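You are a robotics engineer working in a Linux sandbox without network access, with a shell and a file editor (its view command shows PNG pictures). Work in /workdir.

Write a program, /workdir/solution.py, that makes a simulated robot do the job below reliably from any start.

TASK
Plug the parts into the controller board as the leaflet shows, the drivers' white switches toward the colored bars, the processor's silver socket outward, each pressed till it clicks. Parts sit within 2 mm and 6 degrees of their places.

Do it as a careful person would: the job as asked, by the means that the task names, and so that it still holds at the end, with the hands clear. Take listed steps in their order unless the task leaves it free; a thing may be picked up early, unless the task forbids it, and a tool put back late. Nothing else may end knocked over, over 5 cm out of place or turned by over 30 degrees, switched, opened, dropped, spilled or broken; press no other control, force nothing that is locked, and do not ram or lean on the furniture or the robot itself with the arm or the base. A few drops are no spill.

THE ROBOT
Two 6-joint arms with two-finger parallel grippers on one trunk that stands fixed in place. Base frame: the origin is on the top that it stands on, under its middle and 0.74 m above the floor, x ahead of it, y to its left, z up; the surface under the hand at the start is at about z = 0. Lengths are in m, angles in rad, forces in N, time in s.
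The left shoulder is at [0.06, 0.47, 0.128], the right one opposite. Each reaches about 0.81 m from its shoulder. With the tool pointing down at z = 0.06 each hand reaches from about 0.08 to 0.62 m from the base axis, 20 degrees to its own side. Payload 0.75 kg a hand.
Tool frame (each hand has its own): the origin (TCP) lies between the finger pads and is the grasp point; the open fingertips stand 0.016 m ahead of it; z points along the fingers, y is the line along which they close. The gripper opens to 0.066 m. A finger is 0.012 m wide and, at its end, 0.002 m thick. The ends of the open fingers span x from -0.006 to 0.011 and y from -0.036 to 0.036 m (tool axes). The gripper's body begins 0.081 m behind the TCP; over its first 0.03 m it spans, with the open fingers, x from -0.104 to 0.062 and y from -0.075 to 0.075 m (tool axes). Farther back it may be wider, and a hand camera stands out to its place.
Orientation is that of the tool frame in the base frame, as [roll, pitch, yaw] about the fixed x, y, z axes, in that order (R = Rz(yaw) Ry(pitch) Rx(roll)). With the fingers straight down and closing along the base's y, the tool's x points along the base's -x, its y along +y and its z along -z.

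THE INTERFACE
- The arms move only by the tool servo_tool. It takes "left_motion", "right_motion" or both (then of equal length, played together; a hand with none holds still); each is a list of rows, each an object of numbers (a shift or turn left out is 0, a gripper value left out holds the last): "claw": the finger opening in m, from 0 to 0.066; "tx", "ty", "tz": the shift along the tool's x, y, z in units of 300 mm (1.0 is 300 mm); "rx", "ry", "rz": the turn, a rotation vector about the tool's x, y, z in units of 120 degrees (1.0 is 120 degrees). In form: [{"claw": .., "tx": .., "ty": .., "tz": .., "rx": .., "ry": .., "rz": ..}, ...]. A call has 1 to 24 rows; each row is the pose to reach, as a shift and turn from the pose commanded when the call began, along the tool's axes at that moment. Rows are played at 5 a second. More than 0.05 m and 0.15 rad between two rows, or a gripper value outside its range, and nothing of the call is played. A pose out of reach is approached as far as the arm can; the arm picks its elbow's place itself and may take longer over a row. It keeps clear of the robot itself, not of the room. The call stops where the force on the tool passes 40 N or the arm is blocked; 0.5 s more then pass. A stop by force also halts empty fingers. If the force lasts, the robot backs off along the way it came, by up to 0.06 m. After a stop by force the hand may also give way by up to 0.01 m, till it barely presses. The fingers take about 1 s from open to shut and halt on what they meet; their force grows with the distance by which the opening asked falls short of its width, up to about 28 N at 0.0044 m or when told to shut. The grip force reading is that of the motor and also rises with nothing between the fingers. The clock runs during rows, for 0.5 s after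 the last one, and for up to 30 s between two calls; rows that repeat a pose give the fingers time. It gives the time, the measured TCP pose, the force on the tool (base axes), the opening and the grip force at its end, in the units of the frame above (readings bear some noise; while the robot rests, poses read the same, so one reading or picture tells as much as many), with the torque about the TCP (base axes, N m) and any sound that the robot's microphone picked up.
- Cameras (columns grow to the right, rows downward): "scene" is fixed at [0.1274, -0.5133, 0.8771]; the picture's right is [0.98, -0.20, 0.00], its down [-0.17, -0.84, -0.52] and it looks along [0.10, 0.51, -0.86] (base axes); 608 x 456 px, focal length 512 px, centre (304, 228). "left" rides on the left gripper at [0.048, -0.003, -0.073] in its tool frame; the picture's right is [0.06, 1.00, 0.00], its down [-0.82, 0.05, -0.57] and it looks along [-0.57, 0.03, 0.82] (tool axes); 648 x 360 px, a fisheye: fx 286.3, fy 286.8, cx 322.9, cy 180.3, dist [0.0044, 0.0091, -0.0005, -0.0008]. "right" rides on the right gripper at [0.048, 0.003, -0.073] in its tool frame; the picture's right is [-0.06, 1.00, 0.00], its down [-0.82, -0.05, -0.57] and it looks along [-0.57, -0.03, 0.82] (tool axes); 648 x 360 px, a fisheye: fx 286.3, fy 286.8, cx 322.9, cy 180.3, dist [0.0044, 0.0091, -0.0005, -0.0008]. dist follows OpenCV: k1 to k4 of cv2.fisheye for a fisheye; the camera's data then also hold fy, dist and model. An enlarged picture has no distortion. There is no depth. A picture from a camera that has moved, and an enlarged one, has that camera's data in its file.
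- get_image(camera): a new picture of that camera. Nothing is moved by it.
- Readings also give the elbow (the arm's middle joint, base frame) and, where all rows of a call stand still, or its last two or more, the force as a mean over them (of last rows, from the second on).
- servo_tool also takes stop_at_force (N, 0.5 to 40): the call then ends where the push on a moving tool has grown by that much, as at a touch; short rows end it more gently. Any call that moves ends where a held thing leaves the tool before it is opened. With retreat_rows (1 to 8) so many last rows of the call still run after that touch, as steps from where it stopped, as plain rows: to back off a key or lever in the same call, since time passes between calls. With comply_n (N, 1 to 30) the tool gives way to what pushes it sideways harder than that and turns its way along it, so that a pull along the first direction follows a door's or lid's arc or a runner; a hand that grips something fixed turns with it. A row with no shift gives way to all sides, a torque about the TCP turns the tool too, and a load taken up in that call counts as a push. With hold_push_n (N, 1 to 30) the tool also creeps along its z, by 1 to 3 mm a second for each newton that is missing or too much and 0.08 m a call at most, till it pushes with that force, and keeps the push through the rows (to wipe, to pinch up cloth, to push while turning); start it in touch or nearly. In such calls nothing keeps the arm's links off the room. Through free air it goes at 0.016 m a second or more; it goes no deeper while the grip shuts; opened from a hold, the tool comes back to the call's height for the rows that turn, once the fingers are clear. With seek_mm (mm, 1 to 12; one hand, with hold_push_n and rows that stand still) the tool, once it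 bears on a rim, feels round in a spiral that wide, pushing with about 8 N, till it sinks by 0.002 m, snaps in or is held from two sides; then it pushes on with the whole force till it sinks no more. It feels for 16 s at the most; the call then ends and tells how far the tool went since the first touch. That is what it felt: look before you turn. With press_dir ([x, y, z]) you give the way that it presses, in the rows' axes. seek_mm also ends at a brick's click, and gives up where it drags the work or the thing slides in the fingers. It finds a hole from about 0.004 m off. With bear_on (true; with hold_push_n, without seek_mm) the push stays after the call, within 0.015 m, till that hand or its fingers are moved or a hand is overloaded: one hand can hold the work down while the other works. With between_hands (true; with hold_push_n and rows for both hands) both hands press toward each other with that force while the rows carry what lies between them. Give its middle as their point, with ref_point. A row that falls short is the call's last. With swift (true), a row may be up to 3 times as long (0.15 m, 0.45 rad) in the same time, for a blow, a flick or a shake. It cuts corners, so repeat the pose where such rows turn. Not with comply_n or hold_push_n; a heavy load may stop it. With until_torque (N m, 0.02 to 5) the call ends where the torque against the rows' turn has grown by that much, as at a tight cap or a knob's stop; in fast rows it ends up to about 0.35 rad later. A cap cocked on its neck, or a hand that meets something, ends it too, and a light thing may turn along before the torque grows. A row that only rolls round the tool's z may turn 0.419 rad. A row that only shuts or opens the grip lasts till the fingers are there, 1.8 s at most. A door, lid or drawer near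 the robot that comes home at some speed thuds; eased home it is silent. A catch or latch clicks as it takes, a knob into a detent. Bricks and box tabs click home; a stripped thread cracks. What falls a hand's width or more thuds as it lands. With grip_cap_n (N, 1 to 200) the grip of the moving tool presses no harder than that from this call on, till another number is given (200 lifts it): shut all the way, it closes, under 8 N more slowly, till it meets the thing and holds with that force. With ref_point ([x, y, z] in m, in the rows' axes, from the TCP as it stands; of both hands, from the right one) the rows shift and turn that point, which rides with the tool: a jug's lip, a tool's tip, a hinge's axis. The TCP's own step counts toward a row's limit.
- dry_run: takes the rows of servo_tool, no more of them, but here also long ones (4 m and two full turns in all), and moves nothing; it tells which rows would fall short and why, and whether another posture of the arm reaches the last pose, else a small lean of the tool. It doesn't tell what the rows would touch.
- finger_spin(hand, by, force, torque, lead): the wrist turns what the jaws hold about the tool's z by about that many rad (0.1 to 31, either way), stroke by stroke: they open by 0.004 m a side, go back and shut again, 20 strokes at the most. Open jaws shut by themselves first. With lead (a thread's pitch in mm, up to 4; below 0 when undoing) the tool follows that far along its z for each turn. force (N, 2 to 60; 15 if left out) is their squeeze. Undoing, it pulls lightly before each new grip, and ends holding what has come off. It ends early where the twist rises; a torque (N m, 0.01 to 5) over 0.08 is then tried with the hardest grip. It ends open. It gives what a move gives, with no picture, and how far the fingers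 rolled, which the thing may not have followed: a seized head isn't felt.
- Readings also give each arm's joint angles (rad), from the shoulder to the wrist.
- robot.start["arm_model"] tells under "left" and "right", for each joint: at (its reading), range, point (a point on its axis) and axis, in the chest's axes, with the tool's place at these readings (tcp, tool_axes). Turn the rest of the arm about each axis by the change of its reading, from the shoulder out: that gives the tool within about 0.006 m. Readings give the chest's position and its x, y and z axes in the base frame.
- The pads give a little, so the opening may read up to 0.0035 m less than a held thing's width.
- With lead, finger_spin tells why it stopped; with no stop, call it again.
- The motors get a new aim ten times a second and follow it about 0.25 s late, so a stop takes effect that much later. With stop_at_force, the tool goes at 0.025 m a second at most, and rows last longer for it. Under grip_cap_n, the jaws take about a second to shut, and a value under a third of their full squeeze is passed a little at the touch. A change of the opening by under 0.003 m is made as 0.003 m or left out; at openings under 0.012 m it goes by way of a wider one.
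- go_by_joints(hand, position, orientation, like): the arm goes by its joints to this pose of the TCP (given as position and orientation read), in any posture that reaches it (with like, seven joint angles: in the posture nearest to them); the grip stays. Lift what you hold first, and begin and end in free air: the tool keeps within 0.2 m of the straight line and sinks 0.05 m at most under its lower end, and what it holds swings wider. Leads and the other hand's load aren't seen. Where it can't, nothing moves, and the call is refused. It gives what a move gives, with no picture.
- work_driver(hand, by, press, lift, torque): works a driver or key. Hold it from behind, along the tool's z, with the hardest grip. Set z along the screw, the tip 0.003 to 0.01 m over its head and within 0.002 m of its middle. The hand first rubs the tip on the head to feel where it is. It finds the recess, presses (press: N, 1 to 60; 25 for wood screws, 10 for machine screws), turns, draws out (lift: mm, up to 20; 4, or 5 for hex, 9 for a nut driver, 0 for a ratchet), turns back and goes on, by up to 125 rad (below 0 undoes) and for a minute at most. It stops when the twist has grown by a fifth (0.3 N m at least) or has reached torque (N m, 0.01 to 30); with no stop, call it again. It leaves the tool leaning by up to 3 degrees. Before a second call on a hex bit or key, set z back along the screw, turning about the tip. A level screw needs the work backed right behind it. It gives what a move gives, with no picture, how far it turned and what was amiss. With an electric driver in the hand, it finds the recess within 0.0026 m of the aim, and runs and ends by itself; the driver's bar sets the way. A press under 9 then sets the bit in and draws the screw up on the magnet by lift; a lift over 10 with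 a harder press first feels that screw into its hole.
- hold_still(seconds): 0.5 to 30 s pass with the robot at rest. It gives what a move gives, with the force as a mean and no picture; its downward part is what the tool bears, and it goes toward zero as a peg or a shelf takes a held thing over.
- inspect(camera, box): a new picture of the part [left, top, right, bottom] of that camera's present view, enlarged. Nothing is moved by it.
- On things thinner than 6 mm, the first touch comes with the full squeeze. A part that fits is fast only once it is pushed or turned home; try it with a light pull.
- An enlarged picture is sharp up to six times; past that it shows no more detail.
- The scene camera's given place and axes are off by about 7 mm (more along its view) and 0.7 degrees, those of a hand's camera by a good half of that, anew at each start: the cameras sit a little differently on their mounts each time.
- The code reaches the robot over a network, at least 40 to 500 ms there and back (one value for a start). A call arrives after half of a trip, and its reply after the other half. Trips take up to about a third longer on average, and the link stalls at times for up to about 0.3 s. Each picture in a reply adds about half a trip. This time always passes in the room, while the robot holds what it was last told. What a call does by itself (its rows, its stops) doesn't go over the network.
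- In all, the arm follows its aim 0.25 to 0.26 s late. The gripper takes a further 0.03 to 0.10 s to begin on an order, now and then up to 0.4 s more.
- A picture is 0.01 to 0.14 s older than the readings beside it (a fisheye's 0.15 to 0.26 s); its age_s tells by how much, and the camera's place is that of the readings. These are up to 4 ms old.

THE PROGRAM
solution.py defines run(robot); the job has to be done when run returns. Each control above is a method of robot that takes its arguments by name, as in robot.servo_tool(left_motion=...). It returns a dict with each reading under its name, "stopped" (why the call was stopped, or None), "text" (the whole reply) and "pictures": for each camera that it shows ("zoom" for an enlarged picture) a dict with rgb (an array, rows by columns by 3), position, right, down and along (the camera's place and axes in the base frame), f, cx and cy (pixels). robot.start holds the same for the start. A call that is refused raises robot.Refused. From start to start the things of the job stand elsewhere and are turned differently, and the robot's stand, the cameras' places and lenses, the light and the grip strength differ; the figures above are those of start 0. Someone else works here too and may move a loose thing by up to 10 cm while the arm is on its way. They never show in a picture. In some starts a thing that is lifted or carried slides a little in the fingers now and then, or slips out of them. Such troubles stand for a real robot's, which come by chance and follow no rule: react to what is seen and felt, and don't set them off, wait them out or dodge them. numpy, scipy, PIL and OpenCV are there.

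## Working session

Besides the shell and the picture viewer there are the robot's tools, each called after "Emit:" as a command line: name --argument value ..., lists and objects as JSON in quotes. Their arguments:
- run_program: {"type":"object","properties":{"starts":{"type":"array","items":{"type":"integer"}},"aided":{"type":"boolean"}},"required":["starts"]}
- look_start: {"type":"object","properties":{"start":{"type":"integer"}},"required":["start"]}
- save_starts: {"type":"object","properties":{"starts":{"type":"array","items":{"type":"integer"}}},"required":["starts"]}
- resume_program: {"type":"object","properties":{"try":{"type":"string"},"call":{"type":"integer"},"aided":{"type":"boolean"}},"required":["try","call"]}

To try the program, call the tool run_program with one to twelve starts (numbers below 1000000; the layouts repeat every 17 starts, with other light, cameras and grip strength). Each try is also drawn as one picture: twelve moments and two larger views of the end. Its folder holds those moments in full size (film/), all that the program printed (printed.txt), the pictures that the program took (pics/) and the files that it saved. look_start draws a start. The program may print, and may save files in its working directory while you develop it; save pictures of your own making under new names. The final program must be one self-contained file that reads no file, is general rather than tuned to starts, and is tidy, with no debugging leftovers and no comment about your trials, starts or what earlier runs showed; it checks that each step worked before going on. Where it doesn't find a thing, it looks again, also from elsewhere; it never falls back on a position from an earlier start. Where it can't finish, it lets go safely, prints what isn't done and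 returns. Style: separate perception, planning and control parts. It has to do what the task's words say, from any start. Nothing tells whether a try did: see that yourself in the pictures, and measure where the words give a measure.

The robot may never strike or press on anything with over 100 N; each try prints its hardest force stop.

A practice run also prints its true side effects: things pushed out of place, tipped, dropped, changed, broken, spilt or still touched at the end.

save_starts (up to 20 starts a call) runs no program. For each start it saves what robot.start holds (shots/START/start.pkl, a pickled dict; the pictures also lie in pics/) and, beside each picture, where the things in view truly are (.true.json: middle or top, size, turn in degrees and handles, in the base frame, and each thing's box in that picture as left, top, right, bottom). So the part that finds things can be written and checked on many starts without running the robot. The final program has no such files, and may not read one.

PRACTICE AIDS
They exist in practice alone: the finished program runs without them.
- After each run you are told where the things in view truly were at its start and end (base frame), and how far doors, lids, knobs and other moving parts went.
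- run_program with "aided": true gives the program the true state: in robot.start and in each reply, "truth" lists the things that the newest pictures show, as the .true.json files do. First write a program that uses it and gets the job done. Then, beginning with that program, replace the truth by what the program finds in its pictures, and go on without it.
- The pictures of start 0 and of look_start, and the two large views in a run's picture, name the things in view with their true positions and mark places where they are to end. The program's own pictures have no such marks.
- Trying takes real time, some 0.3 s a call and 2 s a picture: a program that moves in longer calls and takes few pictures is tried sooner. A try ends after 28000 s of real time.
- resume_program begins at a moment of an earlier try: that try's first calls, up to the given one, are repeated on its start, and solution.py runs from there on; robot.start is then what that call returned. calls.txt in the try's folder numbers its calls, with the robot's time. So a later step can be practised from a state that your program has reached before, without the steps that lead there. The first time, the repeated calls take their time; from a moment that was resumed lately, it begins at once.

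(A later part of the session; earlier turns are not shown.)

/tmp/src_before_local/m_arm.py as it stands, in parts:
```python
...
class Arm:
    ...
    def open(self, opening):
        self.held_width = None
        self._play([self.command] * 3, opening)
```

Emit:
run_program --starts '[506,417,463,311,401,313,319,455,462,458,443,409]' --aided true

```text
start 506: the program ran to its end; ended at 1047 s after 510 calls; force stops 0; side effects: none; picture: runs/035_start506/film.png
truly, at the start (base frame, m): blue stepper driver middle [0.258, 0.329, 0.014], turned 55.0 degrees; green terminal block middle [0.523, 0.065, 0.011], turned 140.0 degrees; blue stepper driver middle [0.236, 0.153, 0.014], turned -81.0 degrees; green terminal block middle [0.475, -0.269, 0.011], turned -3.0 degrees; blue stepper driver middle [0.358, 0.287, 0.014], turned -102.0 degrees; green terminal block middle [0.163, 0.005, 0.011], turned 35.0 degrees; gold stepper driver middle [0.057, 0.153, 0.011], turned -78.0 degrees; green terminal block middle [0.511, -0.013, 0.011], turned -43.0 degrees; gold stepper driver middle [0.104, 0.043, 0.011], turned 132.0 degrees; green terminal block middle [0.537, -0.193, 0.011], turned 62.0 degrees; gold stepper driver middle [0.458, 0.313, 0.011], turned -155.0 degrees; green terminal block middle [0.486, -0.122, 0.011], turned -1.0 degrees; red processor module middle [0.157, 0.102, 0.012], turned 175.0 degrees; black relay middle [0.266, -0.216, 0.018], turned 63.0 degrees; red fuse middle [0.298, 0.113, 0.005], turned 93.0 degrees; yellow fuse middle [0.476, 0.101, 0.006], turned 119.0 degrees
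truly, at the end (base frame, m): blue stepper driver middle [0.393, 0.081, 0.029], turned -90.0 degrees; green terminal block middle [0.443, 0.123, 0.025], turned 90.0 degrees; blue stepper driver middle [0.393, 0.165, 0.028], turned -90.0 degrees; green terminal block middle [0.443, -0.045, 0.025], turned -90.0 degrees; blue stepper driver middle [0.393, 0.123, 0.028], turned -90.0 degrees; green terminal block middle [0.443, 0.165, 0.025], turned 90.0 degrees; gold stepper driver middle [0.393, -0.003, 0.026], turned -90.0 degrees; green terminal block middle [0.443, 0.081, 0.025], turned 90.0 degrees; gold stepper driver middle [0.393, -0.045, 0.026], turned -90.0 degrees; green terminal block middle [0.443, -0.003, 0.025], turned 90.0 degrees; gold stepper driver middle [0.393, 0.039, 0.026], turned -90.0 degrees; green terminal block middle [0.443, 0.039, 0.025], turned 90.0 degrees; red processor module middle [0.337, 0.14, 0.027], turned -90.0 degrees; black relay middle [0.337, -0.04, 0.032], turned -90.0 degrees; red fuse middle [0.337, 0.061, 0.025], turned -90.0 degrees; yellow fuse middle [0.337, 0.016, 0.024], turned 90.0 degrees
Trying again: the yellow fuse slipped out of the fingers.
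All parts are plugged in and have clicked.

start 417: the program ran to its end; ended at 1028 s after 494 calls; force stops 0; side effects: none; picture: runs/035_start417/film.png
truly, at the start (base frame, m): blue stepper driver middle [0.492, 0.285, 0.014], turned 63.0 degrees; green terminal block middle [0.476, -0.196, 0.011], turned 66.0 degrees; blue stepper driver middle [0.529, 0.226, 0.014], turned -157.0 degrees; green terminal block middle [0.326, -0.175, 0.011], turned 35.0 degrees; blue stepper driver middle [0.393, 0.307, 0.014], turned -117.0 degrees; green terminal block middle [0.271, 0.127, 0.011], turned 177.0 degrees; gold stepper driver middle [0.178, 0.243, 0.011], turned -36.0 degrees; green terminal block middle [0.119, -0.011, 0.011], turned -67.0 degrees; gold stepper driver middle [0.244, 0.084, 0.011], turned -111.0 degrees; green terminal block middle [0.553, -0.214, 0.011], turned -32.0 degrees; gold stepper driver middle [0.565, 0.328, 0.011], turned -6.0 degrees; green terminal block middle [0.36, -0.214, 0.011], turned 102.0 degrees; red processor module middle [0.276, 0.251, 0.012], turned 71.0 degrees; black relay middle [0.327, -0.128, 0.018], turned -10.0 degrees; red fuse middle [0.128, -0.097, 0.002], turned -38.0 degrees; yellow fuse middle [0.124, 0.058, 0.002], turned 114.0 degrees
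truly, at the end (base frame, m): blue stepper driver middle [0.393, 0.123, 0.028], turned -90.0 degrees; green terminal block middle [0.443, 0.039, 0.025], turned 90.0 degrees; blue stepper driver middle [0.393, 0.081, 0.029], turned -90.0 degrees; green terminal block middle [0.443, -0.045, 0.025], turned -90.0 degrees; blue stepper driver middle [0.393, 0.165, 0.028], turned -90.0 degrees; green terminal block middle [0.443, 0.165, 0.025], turned -90.0 degrees; gold stepper driver middle [0.393, -0.003, 0.026], turned -90.0 degrees; green terminal block middle [0.443, 0.123, 0.025], turned 90.0 degrees; gold stepper driver middle [0.393, 0.039, 0.026], turned -90.0 degrees; green terminal block middle [0.443, 0.081, 0.025], turned -90.0 degrees; gold stepper driver middle [0.393, -0.045, 0.026], turned -90.0 degrees; green terminal block middle [0.443, -0.003, 0.025], turned -90.0 degrees; red processor module middle [0.337, 0.14, 0.027], turned -90.0 degrees; black relay middle [0.337, -0.04, 0.032], turned 90.0 degrees; red fuse middle [0.337, 0.06, 0.024], turned 90.0 degrees; yellow fuse middle [0.337, 0.016, 0.024], turned 91.0 degrees
All parts are plugged in and have clicked.

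start 463: the program ran to its end; ended at 1095 s after 477 calls; force stops 0; side effects: none; picture: runs/035_start463/film.png
truly, at the start (base frame, m): blue stepper driver middle [0.271, 0.252, 0.014], turned -106.0 degrees; green terminal block middle [0.434, -0.153, 0.011], turned -67.0 degrees; blue stepper driver middle [0.425, 0.279, 0.014], turned 131.0 degrees; green terminal block middle [0.187, -0.255, 0.011], turned -114.0 degrees; blue stepper driver middle [0.095, 0.18, 0.014], turned 47.0 degrees; green terminal block middle [0.089, -0.093, 0.011], turned -136.0 degrees; gold stepper driver middle [0.101, 0.1, 0.011], turned 120.0 degrees; green terminal block middle [0.083, -0.313, 0.011], turned 23.0 degrees; gold stepper driver middle [0.162, 0.126, 0.011], turned -110.0 degrees; green terminal block middle [0.253, -0.29, 0.011], turned 136.0 degrees; gold stepper driver middle [0.309, 0.378, 0.011], turned 178.0 degrees; green terminal block middle [0.344, -0.288, 0.011], turned -167.0 degrees; red processor module middle [0.343, 0.231, 0.012], turned -70.0 degrees; black relay middle [0.419, -0.087, 0.018], turned 6.0 degrees; red fuse middle [0.422, 0.043, 0.002], turned -124.0 degrees; yellow fuse middle [0.157, -0.133, 0.002], turned 63.0 degrees
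truly, at the end (base frame, m): blue stepper driver middle [0.293, 0.073, 0.028], turned -90.0 degrees; green terminal block middle [0.343, 0.073, 0.025], turned 90.0 degrees; blue stepper driver middle [0.293, 0.115, 0.028], turned -90.0 degrees; green terminal block middle [0.343, 0.031, 0.025], turned 90.0 degrees; blue stepper driver middle [0.293, 0.031, 0.028], turned -90.0 degrees; green terminal block middle [0.343, -0.095, 0.025], turned -90.0 degrees; gold stepper driver middle [0.293, -0.011, 0.026], turned -90.0 degrees; green terminal block middle [0.343, 0.115, 0.025], turned -90.0 degrees; gold stepper driver middle [0.293, -0.053, 0.026], turned -90.0 degrees; green terminal block middle [0.343, -0.011, 0.025], turned -90.0 degrees; gold stepper driver middle [0.293, -0.095, 0.026], turned -90.0 degrees; green terminal block middle [0.343, -0.053, 0.025], turned -90.0 degrees; red processor module middle [0.237, 0.09, 0.027], turned -90.0 degrees; black relay middle [0.237, -0.09, 0.032], turned -90.0 degrees; red fuse middle [0.237, 0.01, 0.024], turned -90.0 degrees; yellow fuse middle [0.237, -0.034, 0.024], turned -90.0 degrees
All parts are plugged in and have clicked.

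start 311: the program ran to its end; ended at 1229 s after 556 calls; force stops 0; side effects: none; picture: runs/035_start311/film.png
truly, at the start (base frame, m): blue stepper driver middle [0.507, -0.164, 0.014], turned 75.0 degrees; green terminal block middle [0.56, -0.365, 0.011], turned -123.0 degrees; blue stepper driver middle [0.384, 0.11, 0.014], turned -78.0 degrees; green terminal block middle [0.292, -0.32, 0.011], turned -56.0 degrees; blue stepper driver middle [0.521, 0.031, 0.014], turned 161.0 degrees; green terminal block middle [0.301, -0.494, 0.011], turned 30.0 degrees; gold stepper driver middle [0.256, 0.201, 0.011], turned -95.0 degrees; green terminal block middle [0.184, -0.334, 0.011], turned 106.0 degrees; gold stepper driver middle [0.246, 0.121, 0.011], turned 122.0 degrees; green terminal block middle [0.638, -0.362, 0.011], turned -67.0 degrees; gold stepper driver middle [0.089, 0.022, 0.011], turned 34.0 degrees; green terminal block middle [0.198, -0.208, 0.011], turned 66.0 degrees; red processor module middle [0.318, 0.123, 0.012], turned -16.0 degrees; black relay middle [0.207, 0.023, 0.018], turned -68.0 degrees; red fuse middle [0.243, -0.268, 0.002], turned 39.0 degrees; yellow fuse middle [0.493, -0.272, 0.002], turned 154.0 degrees
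truly, at the end (base frame, m): blue stepper driver middle [0.393, -0.069, 0.029], turned -90.0 degrees; green terminal block middle [0.443, -0.069, 0.025], turned -90.0 degrees; blue stepper driver middle [0.393, 0.015, 0.028], turned -90.0 degrees; green terminal block middle [0.443, -0.153, 0.025], turned -90.0 degrees; blue stepper driver middle [0.393, -0.027, 0.028], turned -90.0 degrees; green terminal block middle [0.443, -0.111, 0.025], turned -90.0 degrees; gold stepper driver middle [0.393, -0.153, 0.026], turned -90.0 degrees; green terminal block middle [0.443, -0.027, 0.025], turned -90.0 degrees; gold stepper driver middle [0.393, -0.195, 0.026], turned -90.0 degrees; green terminal block middle [0.443, 0.015, 0.025], turned -90.0 degrees; gold stepper driver middle [0.393, -0.111, 0.026], turned -90.0 degrees; green terminal block middle [0.443, -0.195, 0.025], turned -90.0 degrees; red processor module middle [0.337, -0.01, 0.027], turned -90.0 degrees; black relay middle [0.337, -0.19, 0.032], turned 90.0 degrees; red fuse middle [0.337, -0.09, 0.024], turned 90.0 degrees; yellow fuse middle [0.337, -0.133, 0.024], turned 90.0 degrees
All parts are plugged in and have clicked.

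start 401: the program ran to its end; ended at 1035 s after 482 calls; force stops 0; side effects: none; picture: runs/035_start401/film.png
truly, at the start (base frame, m): blue stepper driver middle [0.113, 0.088, 0.014], turned -17.0 degrees; green terminal block middle [0.189, 0.197, 0.011], turned -138.0 degrees; blue stepper driver middle [0.608, 0.318, 0.014], turned 110.0 degrees; green terminal block middle [0.196, 0.034, 0.011], turned -129.0 degrees; blue stepper driver middle [0.289, 0.256, 0.014], turned 24.0 degrees; green terminal block middle [0.188, -0.075, 0.011], turned -12.0 degrees; gold stepper driver middle [0.193, 0.109, 0.011], turned 157.0 degrees; green terminal block middle [0.252, 0.094, 0.011], turned -155.0 degrees; gold stepper driver middle [0.32, 0.313, 0.011], turned -93.0 degrees; green terminal block middle [0.235, -0.28, 0.011], turned -88.0 degrees; gold stepper driver middle [0.453, 0.249, 0.011], turned 178.0 degrees; green terminal block middle [0.356, -0.195, 0.011], turned 19.0 degrees; red processor module middle [0.113, 0.212, 0.012], turned 159.0 degrees; black relay middle [0.458, -0.144, 0.018], turned -15.0 degrees; red fuse middle [0.484, -0.293, 0.002], turned 81.0 degrees; yellow fuse middle [0.239, 0.152, 0.002], turned 169.0 degrees
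truly, at the end (base frame, m): blue stepper driver middle [0.393, 0.123, 0.029], turned -90.0 degrees; green terminal block middle [0.443, 0.081, 0.025], turned 90.0 degrees; blue stepper driver middle [0.393, 0.081, 0.028], turned -90.0 degrees; green terminal block middle [0.443, 0.123, 0.025], turned -90.0 degrees; blue stepper driver middle [0.393, 0.165, 0.029], turned -90.0 degrees; green terminal block middle [0.443, -0.045, 0.025], turned -90.0 degrees; gold stepper driver middle [0.393, -0.003, 0.026], turned -90.0 degrees; green terminal block middle [0.443, 0.165, 0.025], turned -90.0 degrees; gold stepper driver middle [0.393, -0.045, 0.026], turned -90.0 degrees; green terminal block middle [0.443, 0.039, 0.025], turned 90.0 degrees; gold stepper driver middle [0.393, 0.039, 0.026], turned -90.0 degrees; green terminal block middle [0.443, -0.003, 0.025], turned -90.0 degrees; red processor module middle [0.337, 0.14, 0.027], turned -90.0 degrees; black relay middle [0.337, -0.04, 0.032], turned -90.0 degrees; red fuse middle [0.337, 0.06, 0.024], turned 90.0 degrees; yellow fuse middle [0.337, 0.017, 0.024], turned 90.0 degrees
All parts are plugged in and have clicked.

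start 313: the program ran to its end; ended at 1162 s after 514 calls; force stops 0; side effects: none; picture: runs/035_start313/film.png
truly, at the start (base frame, m): blue stepper driver middle [0.409, 0.263, 0.014], turned 15.0 degrees; green terminal block middle [0.124, -0.081, 0.011], turned 51.0 degrees; blue stepper driver middle [0.176, 0.105, 0.014], turned 110.0 degrees; green terminal block middle [0.236, -0.134, 0.011], turned -108.0 degrees; green terminal block middle [0.358, -0.171, 0.011], turned 71.0 degrees; gold stepper driver middle [0.484, 0.349, 0.011], turned -83.0 degrees; green terminal block middle [0.481, -0.02, 0.011], turned 84.0 degrees; gold stepper driver middle [0.397, 0.362, 0.011], turned -151.0 degrees; green terminal block middle [0.171, -0.127, 0.011], turned 149.0 degrees; gold stepper driver middle [0.18, 0.232, 0.011], turned -10.0 degrees; green terminal block middle [0.482, -0.145, 0.011], turned 16.0 degrees; red processor module middle [0.289, 0.296, 0.012], turned 87.0 degrees; black relay middle [0.308, -0.193, 0.018], turned 8.0 degrees; red fuse middle [0.486, 0.102, 0.002], turned -97.0 degrees; yellow fuse middle [0.444, 0.075, 0.002], turned -1.0 degrees; fuse stand middle [0.195, 0.0, 0.006], turned -90.0 degrees
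truly, at the end (base frame, m): blue stepper driver middle [0.343, 0.123, 0.029], turned -90.0 degrees; green terminal block middle [0.393, 0.165, 0.025], turned -90.0 degrees; blue stepper driver middle [0.343, 0.165, 0.028], turned -90.0 degrees; green terminal block middle [0.393, -0.003, 0.025], turned 90.0 degrees; blue stepper driver middle [0.343, 0.081, 0.028], turned -90.0 degrees; green terminal block middle [0.393, -0.045, 0.025], turned -90.0 degrees; gold stepper driver middle [0.343, -0.045, 0.026], turned -90.0 degrees; green terminal block middle [0.393, 0.123, 0.025], turned 90.0 degrees; gold stepper driver middle [0.343, 0.039, 0.026], turned -90.0 degrees; green terminal block middle [0.393, 0.039, 0.025], turned -90.0 degrees; gold stepper driver middle [0.343, -0.003, 0.026], turned -90.0 degrees; green terminal block middle [0.393, 0.081, 0.025], turned 90.0 degrees; red processor module middle [0.287, 0.14, 0.027], turned -90.0 degrees; black relay middle [0.287, -0.04, 0.032], turned 90.0 degrees; red fuse middle [0.287, 0.06, 0.024], turned 90.0 degrees; yellow fuse middle [0.287, 0.016, 0.024], turned 90.0 degrees
Trying again: the terminal block was not gripped.
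All parts are plugged in and have clicked.

start 319: the program ran to its end; ended at 1105 s after 510 calls; force stops 0; side effects: none; picture: runs/035_start319/film.png
truly, at the start (base frame, m): blue stepper driver middle [0.258, 0.329, 0.014], turned 55.0 degrees; green terminal block middle [0.523, 0.065, 0.011], turned 140.0 degrees; blue stepper driver middle [0.236, 0.153, 0.014], turned -81.0 degrees; green terminal block middle [0.475, -0.269, 0.011], turned -3.0 degrees; blue stepper driver middle [0.358, 0.287, 0.014], turned -102.0 degrees; green terminal block middle [0.163, 0.005, 0.011], turned 35.0 degrees; gold stepper driver middle [0.057, 0.153, 0.011], turned -78.0 degrees; green terminal block middle [0.511, -0.013, 0.011], turned -43.0 degrees; gold stepper driver middle [0.104, 0.043, 0.011], turned 132.0 degrees; green terminal block middle [0.537, -0.193, 0.011], turned 62.0 degrees; gold stepper driver middle [0.458, 0.313, 0.011], turned -155.0 degrees; green terminal block middle [0.486, -0.122, 0.011], turned -1.0 degrees; red processor module middle [0.157, 0.102, 0.012], turned 175.0 degrees; black relay middle [0.266, -0.216, 0.018], turned 63.0 degrees; red fuse middle [0.298, 0.113, 0.005], turned 93.0 degrees; yellow fuse middle [0.476, 0.101, 0.006], turned 119.0 degrees
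truly, at the end (base frame, m): blue stepper driver middle [0.393, 0.081, 0.029], turned -90.0 degrees; green terminal block middle [0.443, 0.123, 0.025], turned 90.0 degrees; blue stepper driver middle [0.393, 0.165, 0.028], turned -90.0 degrees; green terminal block middle [0.443, -0.045, 0.025], turned -90.0 degrees; blue stepper driver middle [0.393, 0.123, 0.028], turned -90.0 degrees; green terminal block middle [0.443, 0.165, 0.025], turned 90.0 degrees; gold stepper driver middle [0.393, -0.003, 0.026], turned -90.0 degrees; green terminal block middle [0.443, 0.081, 0.025], turned -90.0 degrees; gold stepper driver middle [0.393, -0.045, 0.026], turned -90.0 degrees; green terminal block middle [0.443, -0.003, 0.025], turned 90.0 degrees; gold stepper driver middle [0.393, 0.039, 0.026], turned -90.0 degrees; green terminal block middle [0.443, 0.039, 0.025], turned 90.0 degrees; red processor module middle [0.337, 0.14, 0.027], turned -90.0 degrees; black relay middle [0.337, -0.04, 0.032], turned -90.0 degrees; red fuse middle [0.337, 0.061, 0.024], turned -90.0 degrees; yellow fuse middle [0.337, 0.016, 0.024], turned 90.0 degrees
Trying again: the terminal block was not gripped.
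All parts are plugged in and have clicked.

start 455: the program ran to its end; ended at 1202 s after 510 calls; force stops 0; side effects: none; picture: runs/035_start455/film.png
truly, at the start (base frame, m): blue stepper driver middle [0.258, 0.329, 0.014], turned 55.0 degrees; green terminal block middle [0.523, 0.065, 0.011], turned 140.0 degrees; blue stepper driver middle [0.236, 0.153, 0.014], turned -81.0 degrees; green terminal block middle [0.475, -0.269, 0.011], turned -3.0 degrees; blue stepper driver middle [0.358, 0.287, 0.014], turned -102.0 degrees; green terminal block middle [0.163, 0.005, 0.011], turned 35.0 degrees; gold stepper driver middle [0.057, 0.153, 0.011], turned -78.0 degrees; green terminal block middle [0.511, -0.013, 0.011], turned -43.0 degrees; gold stepper driver middle [0.104, 0.043, 0.011], turned 132.0 degrees; green terminal block middle [0.537, -0.193, 0.011], turned 62.0 degrees; gold stepper driver middle [0.458, 0.313, 0.011], turned -155.0 degrees; green terminal block middle [0.486, -0.122, 0.011], turned -1.0 degrees; red processor module middle [0.157, 0.102, 0.012], turned 175.0 degrees; black relay middle [0.266, -0.216, 0.018], turned 63.0 degrees; red fuse middle [0.298, 0.113, 0.005], turned 93.0 degrees; yellow fuse middle [0.476, 0.101, 0.006], turned 119.0 degrees
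truly, at the end (base frame, m): blue stepper driver middle [0.393, 0.081, 0.028], turned -90.0 degrees; green terminal block middle [0.443, 0.123, 0.025], turned 90.0 degrees; blue stepper driver middle [0.393, 0.165, 0.028], turned -90.0 degrees; green terminal block middle [0.443, -0.045, 0.025], turned -90.0 degrees; blue stepper driver middle [0.393, 0.123, 0.028], turned -90.0 degrees; green terminal block middle [0.443, 0.165, 0.025], turned 90.0 degrees; gold stepper driver middle [0.393, -0.003, 0.026], turned -90.0 degrees; green terminal block middle [0.443, 0.081, 0.025], turned -90.0 degrees; gold stepper driver middle [0.393, -0.045, 0.026], turned -90.0 degrees; green terminal block middle [0.443, -0.003, 0.025], turned 90.0 degrees; gold stepper driver middle [0.393, 0.039, 0.026], turned -90.0 degrees; green terminal block middle [0.443, 0.039, 0.025], turned 90.0 degrees; red processor module middle [0.337, 0.14, 0.027], turned -90.0 degrees; black relay middle [0.337, -0.04, 0.032], turned -90.0 degrees; red fuse middle [0.337, 0.061, 0.024], turned -90.0 degrees; yellow fuse middle [0.337, 0.016, 0.024], turned 90.0 degrees
All parts are plugged in and have clicked.

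start 462: the program ran to its end; ended at 1056 s after 511 calls; force stops 0; side effects: none; picture: runs/035_start462/film.png
truly, at the start (base frame, m): blue stepper driver middle [0.245, 0.325, 0.014], turned 49.0 degrees; green terminal block middle [0.452, -0.217, 0.011], turned -72.0 degrees; blue stepper driver middle [0.217, 0.257, 0.014], turned 159.0 degrees; green terminal block middle [0.445, -0.111, 0.011], turned -170.0 degrees; blue stepper driver middle [0.416, 0.281, 0.014], turned -48.0 degrees; green terminal block middle [0.27, 0.13, 0.011], turned -78.0 degrees; gold stepper driver middle [0.196, 0.19, 0.011], turned -97.0 degrees; green terminal block middle [0.36, -0.154, 0.011], turned -179.0 degrees; gold stepper driver middle [0.318, 0.292, 0.011], turned -25.0 degrees; green terminal block middle [0.402, -0.259, 0.011], turned -142.0 degrees; gold stepper driver middle [0.475, 0.318, 0.011], turned 178.0 degrees; green terminal block middle [0.217, -0.122, 0.011], turned 65.0 degrees; red processor module middle [0.135, -0.042, 0.012], turned -161.0 degrees; black relay middle [0.302, -0.194, 0.018], turned -118.0 degrees; red fuse middle [0.27, -0.121, 0.002], turned -68.0 degrees; yellow fuse middle [0.169, 0.083, 0.002], turned 115.0 degrees
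truly, at the end (base frame, m): blue stepper driver middle [0.393, 0.081, 0.029], turned -90.0 degrees; green terminal block middle [0.443, 0.039, 0.025], turned -90.0 degrees; blue stepper driver middle [0.393, 0.123, 0.028], turned -90.0 degrees; green terminal block middle [0.443, 0.081, 0.025], turned -90.0 degrees; blue stepper driver middle [0.393, 0.165, 0.028], turned -90.0 degrees; green terminal block middle [0.443, 0.165, 0.025], turned 90.0 degrees; gold stepper driver middle [0.393, -0.045, 0.026], turned -90.0 degrees; green terminal block middle [0.443, -0.003, 0.025], turned -90.0 degrees; gold stepper driver middle [0.393, -0.003, 0.026], turned -90.0 degrees; green terminal block middle [0.443, -0.045, 0.025], turned 90.0 degrees; gold stepper driver middle [0.393, 0.039, 0.026], turned -90.0 degrees; green terminal block middle [0.443, 0.123, 0.025], turned 90.0 degrees; red processor module middle [0.337, 0.14, 0.027], turned -90.0 degrees; black relay middle [0.337, -0.04, 0.032], turned 90.0 degrees; red fuse middle [0.337, 0.06, 0.024], turned 90.0 degrees; yellow fuse middle [0.337, 0.017, 0.024], turned 90.0 degrees
All parts are plugged in and have clicked.

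start 458: the program ran to its end; ended at 1150 s after 526 calls; force stops 0; side effects: none; picture: runs/035_start458/film.png
truly, at the start (base frame, m): blue stepper driver middle [0.147, 0.101, 0.014], turned 122.0 degrees; green terminal block middle [0.329, -0.165, 0.011], turned 78.0 degrees; blue stepper driver middle [0.243, 0.319, 0.014], turned -179.0 degrees; green terminal block middle [0.255, -0.197, 0.011], turned 94.0 degrees; blue stepper driver middle [0.433, 0.342, 0.014], turned 18.0 degrees; green terminal block middle [0.255, -0.16, 0.011], turned -90.0 degrees; gold stepper driver middle [0.322, 0.29, 0.011], turned -160.0 degrees; green terminal block middle [0.472, 0.095, 0.011], turned -129.0 degrees; gold stepper driver middle [0.139, 0.211, 0.011], turned 85.0 degrees; green terminal block middle [0.24, -0.259, 0.011], turned -51.0 degrees; gold stepper driver middle [0.465, -0.016, 0.011], turned -14.0 degrees; green terminal block middle [0.237, -0.03, 0.011], turned 91.0 degrees; red processor module middle [0.094, 0.021, 0.012], turned -97.0 degrees; black relay middle [0.214, 0.171, 0.018], turned -31.0 degrees; red fuse middle [0.493, -0.227, 0.002], turned 167.0 degrees; yellow fuse middle [0.471, -0.129, 0.002], turned -151.0 degrees
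truly, at the end (base frame, m): blue stepper driver middle [0.343, 0.123, 0.028], turned -90.0 degrees; green terminal block middle [0.393, -0.045, 0.025], turned -90.0 degrees; blue stepper driver middle [0.343, 0.081, 0.028], turned -90.0 degrees; green terminal block middle [0.393, 0.039, 0.025], turned -90.0 degrees; blue stepper driver middle [0.343, 0.165, 0.028], turned -90.0 degrees; green terminal block middle [0.393, -0.003, 0.025], turned 89.0 degrees; gold stepper driver middle [0.343, 0.039, 0.026], turned -90.0 degrees; green terminal block middle [0.393, 0.123, 0.025], turned -90.0 degrees; gold stepper driver middle [0.343, -0.003, 0.026], turned -90.0 degrees; green terminal block middle [0.393, 0.081, 0.025], turned 90.0 degrees; gold stepper driver middle [0.343, -0.045, 0.026], turned -90.0 degrees; green terminal block middle [0.393, 0.165, 0.025], turned 90.0 degrees; red processor module middle [0.287, 0.14, 0.027], turned -90.0 degrees; black relay middle [0.287, -0.04, 0.032], turned -90.0 degrees; red fuse middle [0.287, 0.06, 0.024], turned 90.0 degrees; yellow fuse middle [0.287, 0.016, 0.024], turned 90.0 degrees
All parts are plugged in and have clicked.

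start 443: the program ran to its end; ended at 1247 s after 543 calls; force stops 0; side effects: none; picture: runs/035_start443/film.png
truly, at the start (base frame, m): blue stepper driver middle [0.552, 0.285, 0.014], turned 62.0 degrees; green terminal block middle [0.138, -0.176, 0.011], turned -37.0 degrees; blue stepper driver middle [0.217, 0.282, 0.014], turned 104.0 degrees; green terminal block middle [0.504, -0.119, 0.011], turned -41.0 degrees; blue stepper driver middle [0.412, 0.183, 0.014], turned 7.0 degrees; green terminal block middle [0.245, -0.012, 0.011], turned 111.0 degrees; gold stepper driver middle [0.36, 0.201, 0.011], turned 76.0 degrees; green terminal block middle [0.272, -0.295, 0.011], turned -102.0 degrees; gold stepper driver middle [0.255, 0.139, 0.011], turned 83.0 degrees; green terminal block middle [0.344, -0.333, 0.011], turned -117.0 degrees; gold stepper driver middle [0.125, 0.071, 0.011], turned 153.0 degrees; green terminal block middle [0.357, -0.239, 0.011], turned -170.0 degrees; red processor module middle [0.263, 0.049, 0.012], turned 13.0 degrees; black relay middle [0.258, -0.201, 0.018], turned 66.0 degrees; red fuse middle [0.566, -0.293, 0.002], turned 31.0 degrees; yellow fuse middle [0.117, -0.107, 0.002], turned -142.0 degrees
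truly, at the end (base frame, m): blue stepper driver middle [0.393, -0.019, 0.029], turned -90.0 degrees; green terminal block middle [0.443, -0.061, 0.025], turned 90.0 degrees; blue stepper driver middle [0.393, 0.023, 0.029], turned -90.0 degrees; green terminal block middle [0.443, 0.023, 0.025], turned 90.0 degrees; blue stepper driver middle [0.393, 0.065, 0.028], turned -90.0 degrees; green terminal block middle [0.443, 0.065, 0.025], turned -90.0 degrees; gold stepper driver middle [0.393, -0.145, 0.026], turned -90.0 degrees; green terminal block middle [0.443, -0.019, 0.025], turned 90.0 degrees; gold stepper driver middle [0.393, -0.061, 0.026], turned -90.0 degrees; green terminal block middle [0.443, -0.103, 0.025], turned 90.0 degrees; gold stepper driver middle [0.393, -0.103, 0.026], turned -90.0 degrees; green terminal block middle [0.443, -0.145, 0.025], turned 90.0 degrees; red processor module middle [0.337, 0.04, 0.027], turned -90.0 degrees; black relay middle [0.337, -0.14, 0.032], turned 90.0 degrees; red fuse middle [0.337, -0.04, 0.024], turned 90.0 degrees; yellow fuse middle [0.337, -0.084, 0.024], turned 90.0 degrees
All parts are plugged in and have clicked.

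start 409: the program ran to its end; ended at 1323 s after 538 calls; force stops 0; side effects: none; picture: runs/035_start409/film.png
truly, at the start (base frame, m): blue stepper driver middle [0.552, 0.285, 0.014], turned 62.0 degrees; green terminal block middle [0.138, -0.176, 0.011], turned -37.0 degrees; blue stepper driver middle [0.217, 0.282, 0.014], turned 104.0 degrees; green terminal block middle [0.504, -0.119, 0.011], turned -42.0 degrees; blue stepper driver middle [0.412, 0.183, 0.014], turned 7.0 degrees; green terminal block middle [0.245, -0.012, 0.011], turned 111.0 degrees; gold stepper driver middle [0.36, 0.201, 0.011], turned 76.0 degrees; green terminal block middle [0.272, -0.295, 0.011], turned -102.0 degrees; gold stepper driver middle [0.255, 0.139, 0.011], turned 83.0 degrees; green terminal block middle [0.344, -0.334, 0.011], turned -117.0 degrees; gold stepper driver middle [0.125, 0.07, 0.011], turned 153.0 degrees; green terminal block middle [0.357, -0.239, 0.011], turned -170.0 degrees; red processor module middle [0.263, 0.049, 0.012], turned 13.0 degrees; black relay middle [0.258, -0.201, 0.018], turned 66.0 degrees; red fuse middle [0.566, -0.293, 0.002], turned 31.0 degrees; yellow fuse middle [0.117, -0.107, 0.002], turned -142.0 degrees
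truly, at the end (base frame, m): blue stepper driver middle [0.393, -0.019, 0.029], turned -90.0 degrees; green terminal block middle [0.443, -0.061, 0.025], turned 90.0 degrees; blue stepper driver middle [0.393, 0.023, 0.028], turned -90.0 degrees; green terminal block middle [0.443, 0.023, 0.025], turned 90.0 degrees; blue stepper driver middle [0.393, 0.065, 0.029], turned -90.0 degrees; green terminal block middle [0.443, 0.065, 0.025], turned -90.0 degrees; gold stepper driver middle [0.393, -0.145, 0.026], turned -90.0 degrees; green terminal block middle [0.443, -0.019, 0.025], turned 90.0 degrees; gold stepper driver middle [0.393, -0.061, 0.026], turned -90.0 degrees; green terminal block middle [0.443, -0.103, 0.025], turned 90.0 degrees; gold stepper driver middle [0.393, -0.103, 0.026], turned -90.0 degrees; green terminal block middle [0.443, -0.145, 0.025], turned 90.0 degrees; red processor module middle [0.337, 0.04, 0.027], turned -90.0 degrees; black relay middle [0.337, -0.14, 0.032], turned 90.0 degrees; red fuse middle [0.337, -0.041, 0.024], turned 89.0 degrees; yellow fuse middle [0.337, -0.084, 0.024], turned 90.0 degrees
All parts are plugged in and have clicked.
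```

```bash
cd /workdir && cat mk.sh && ./mk.sh && wc -l solution.py && python /tmp/unused.py; grep -n -i -E "truth|aided|# DEV|open\(|pickle|TAG|note\(" solution.py | head -20; python -c "import ast;ast.parse(open('solution.py').read());print('ok')"
```

```text
#!/bin/bash
# mk.sh exp/eN.py : experiment build ; mk.sh : final build (lines marked DEV are left out)
cd /workdir
if [ -z "$1" ]; then cat src/*.py | grep -v '# DEV$' > solution.py; else cat src/*.py exp/rec.py "$@" > solution.py; fi
python -m py_compile solution.py && wc -l solution.py
2518 solution.py
2518 solution.py
unused ['__init__', 'run']
unused local cast {'prints'}
unused local outline_points {'eye'}
undefined set()
max len 126 over 120 33 over 130 0 over 140 0
ok
```

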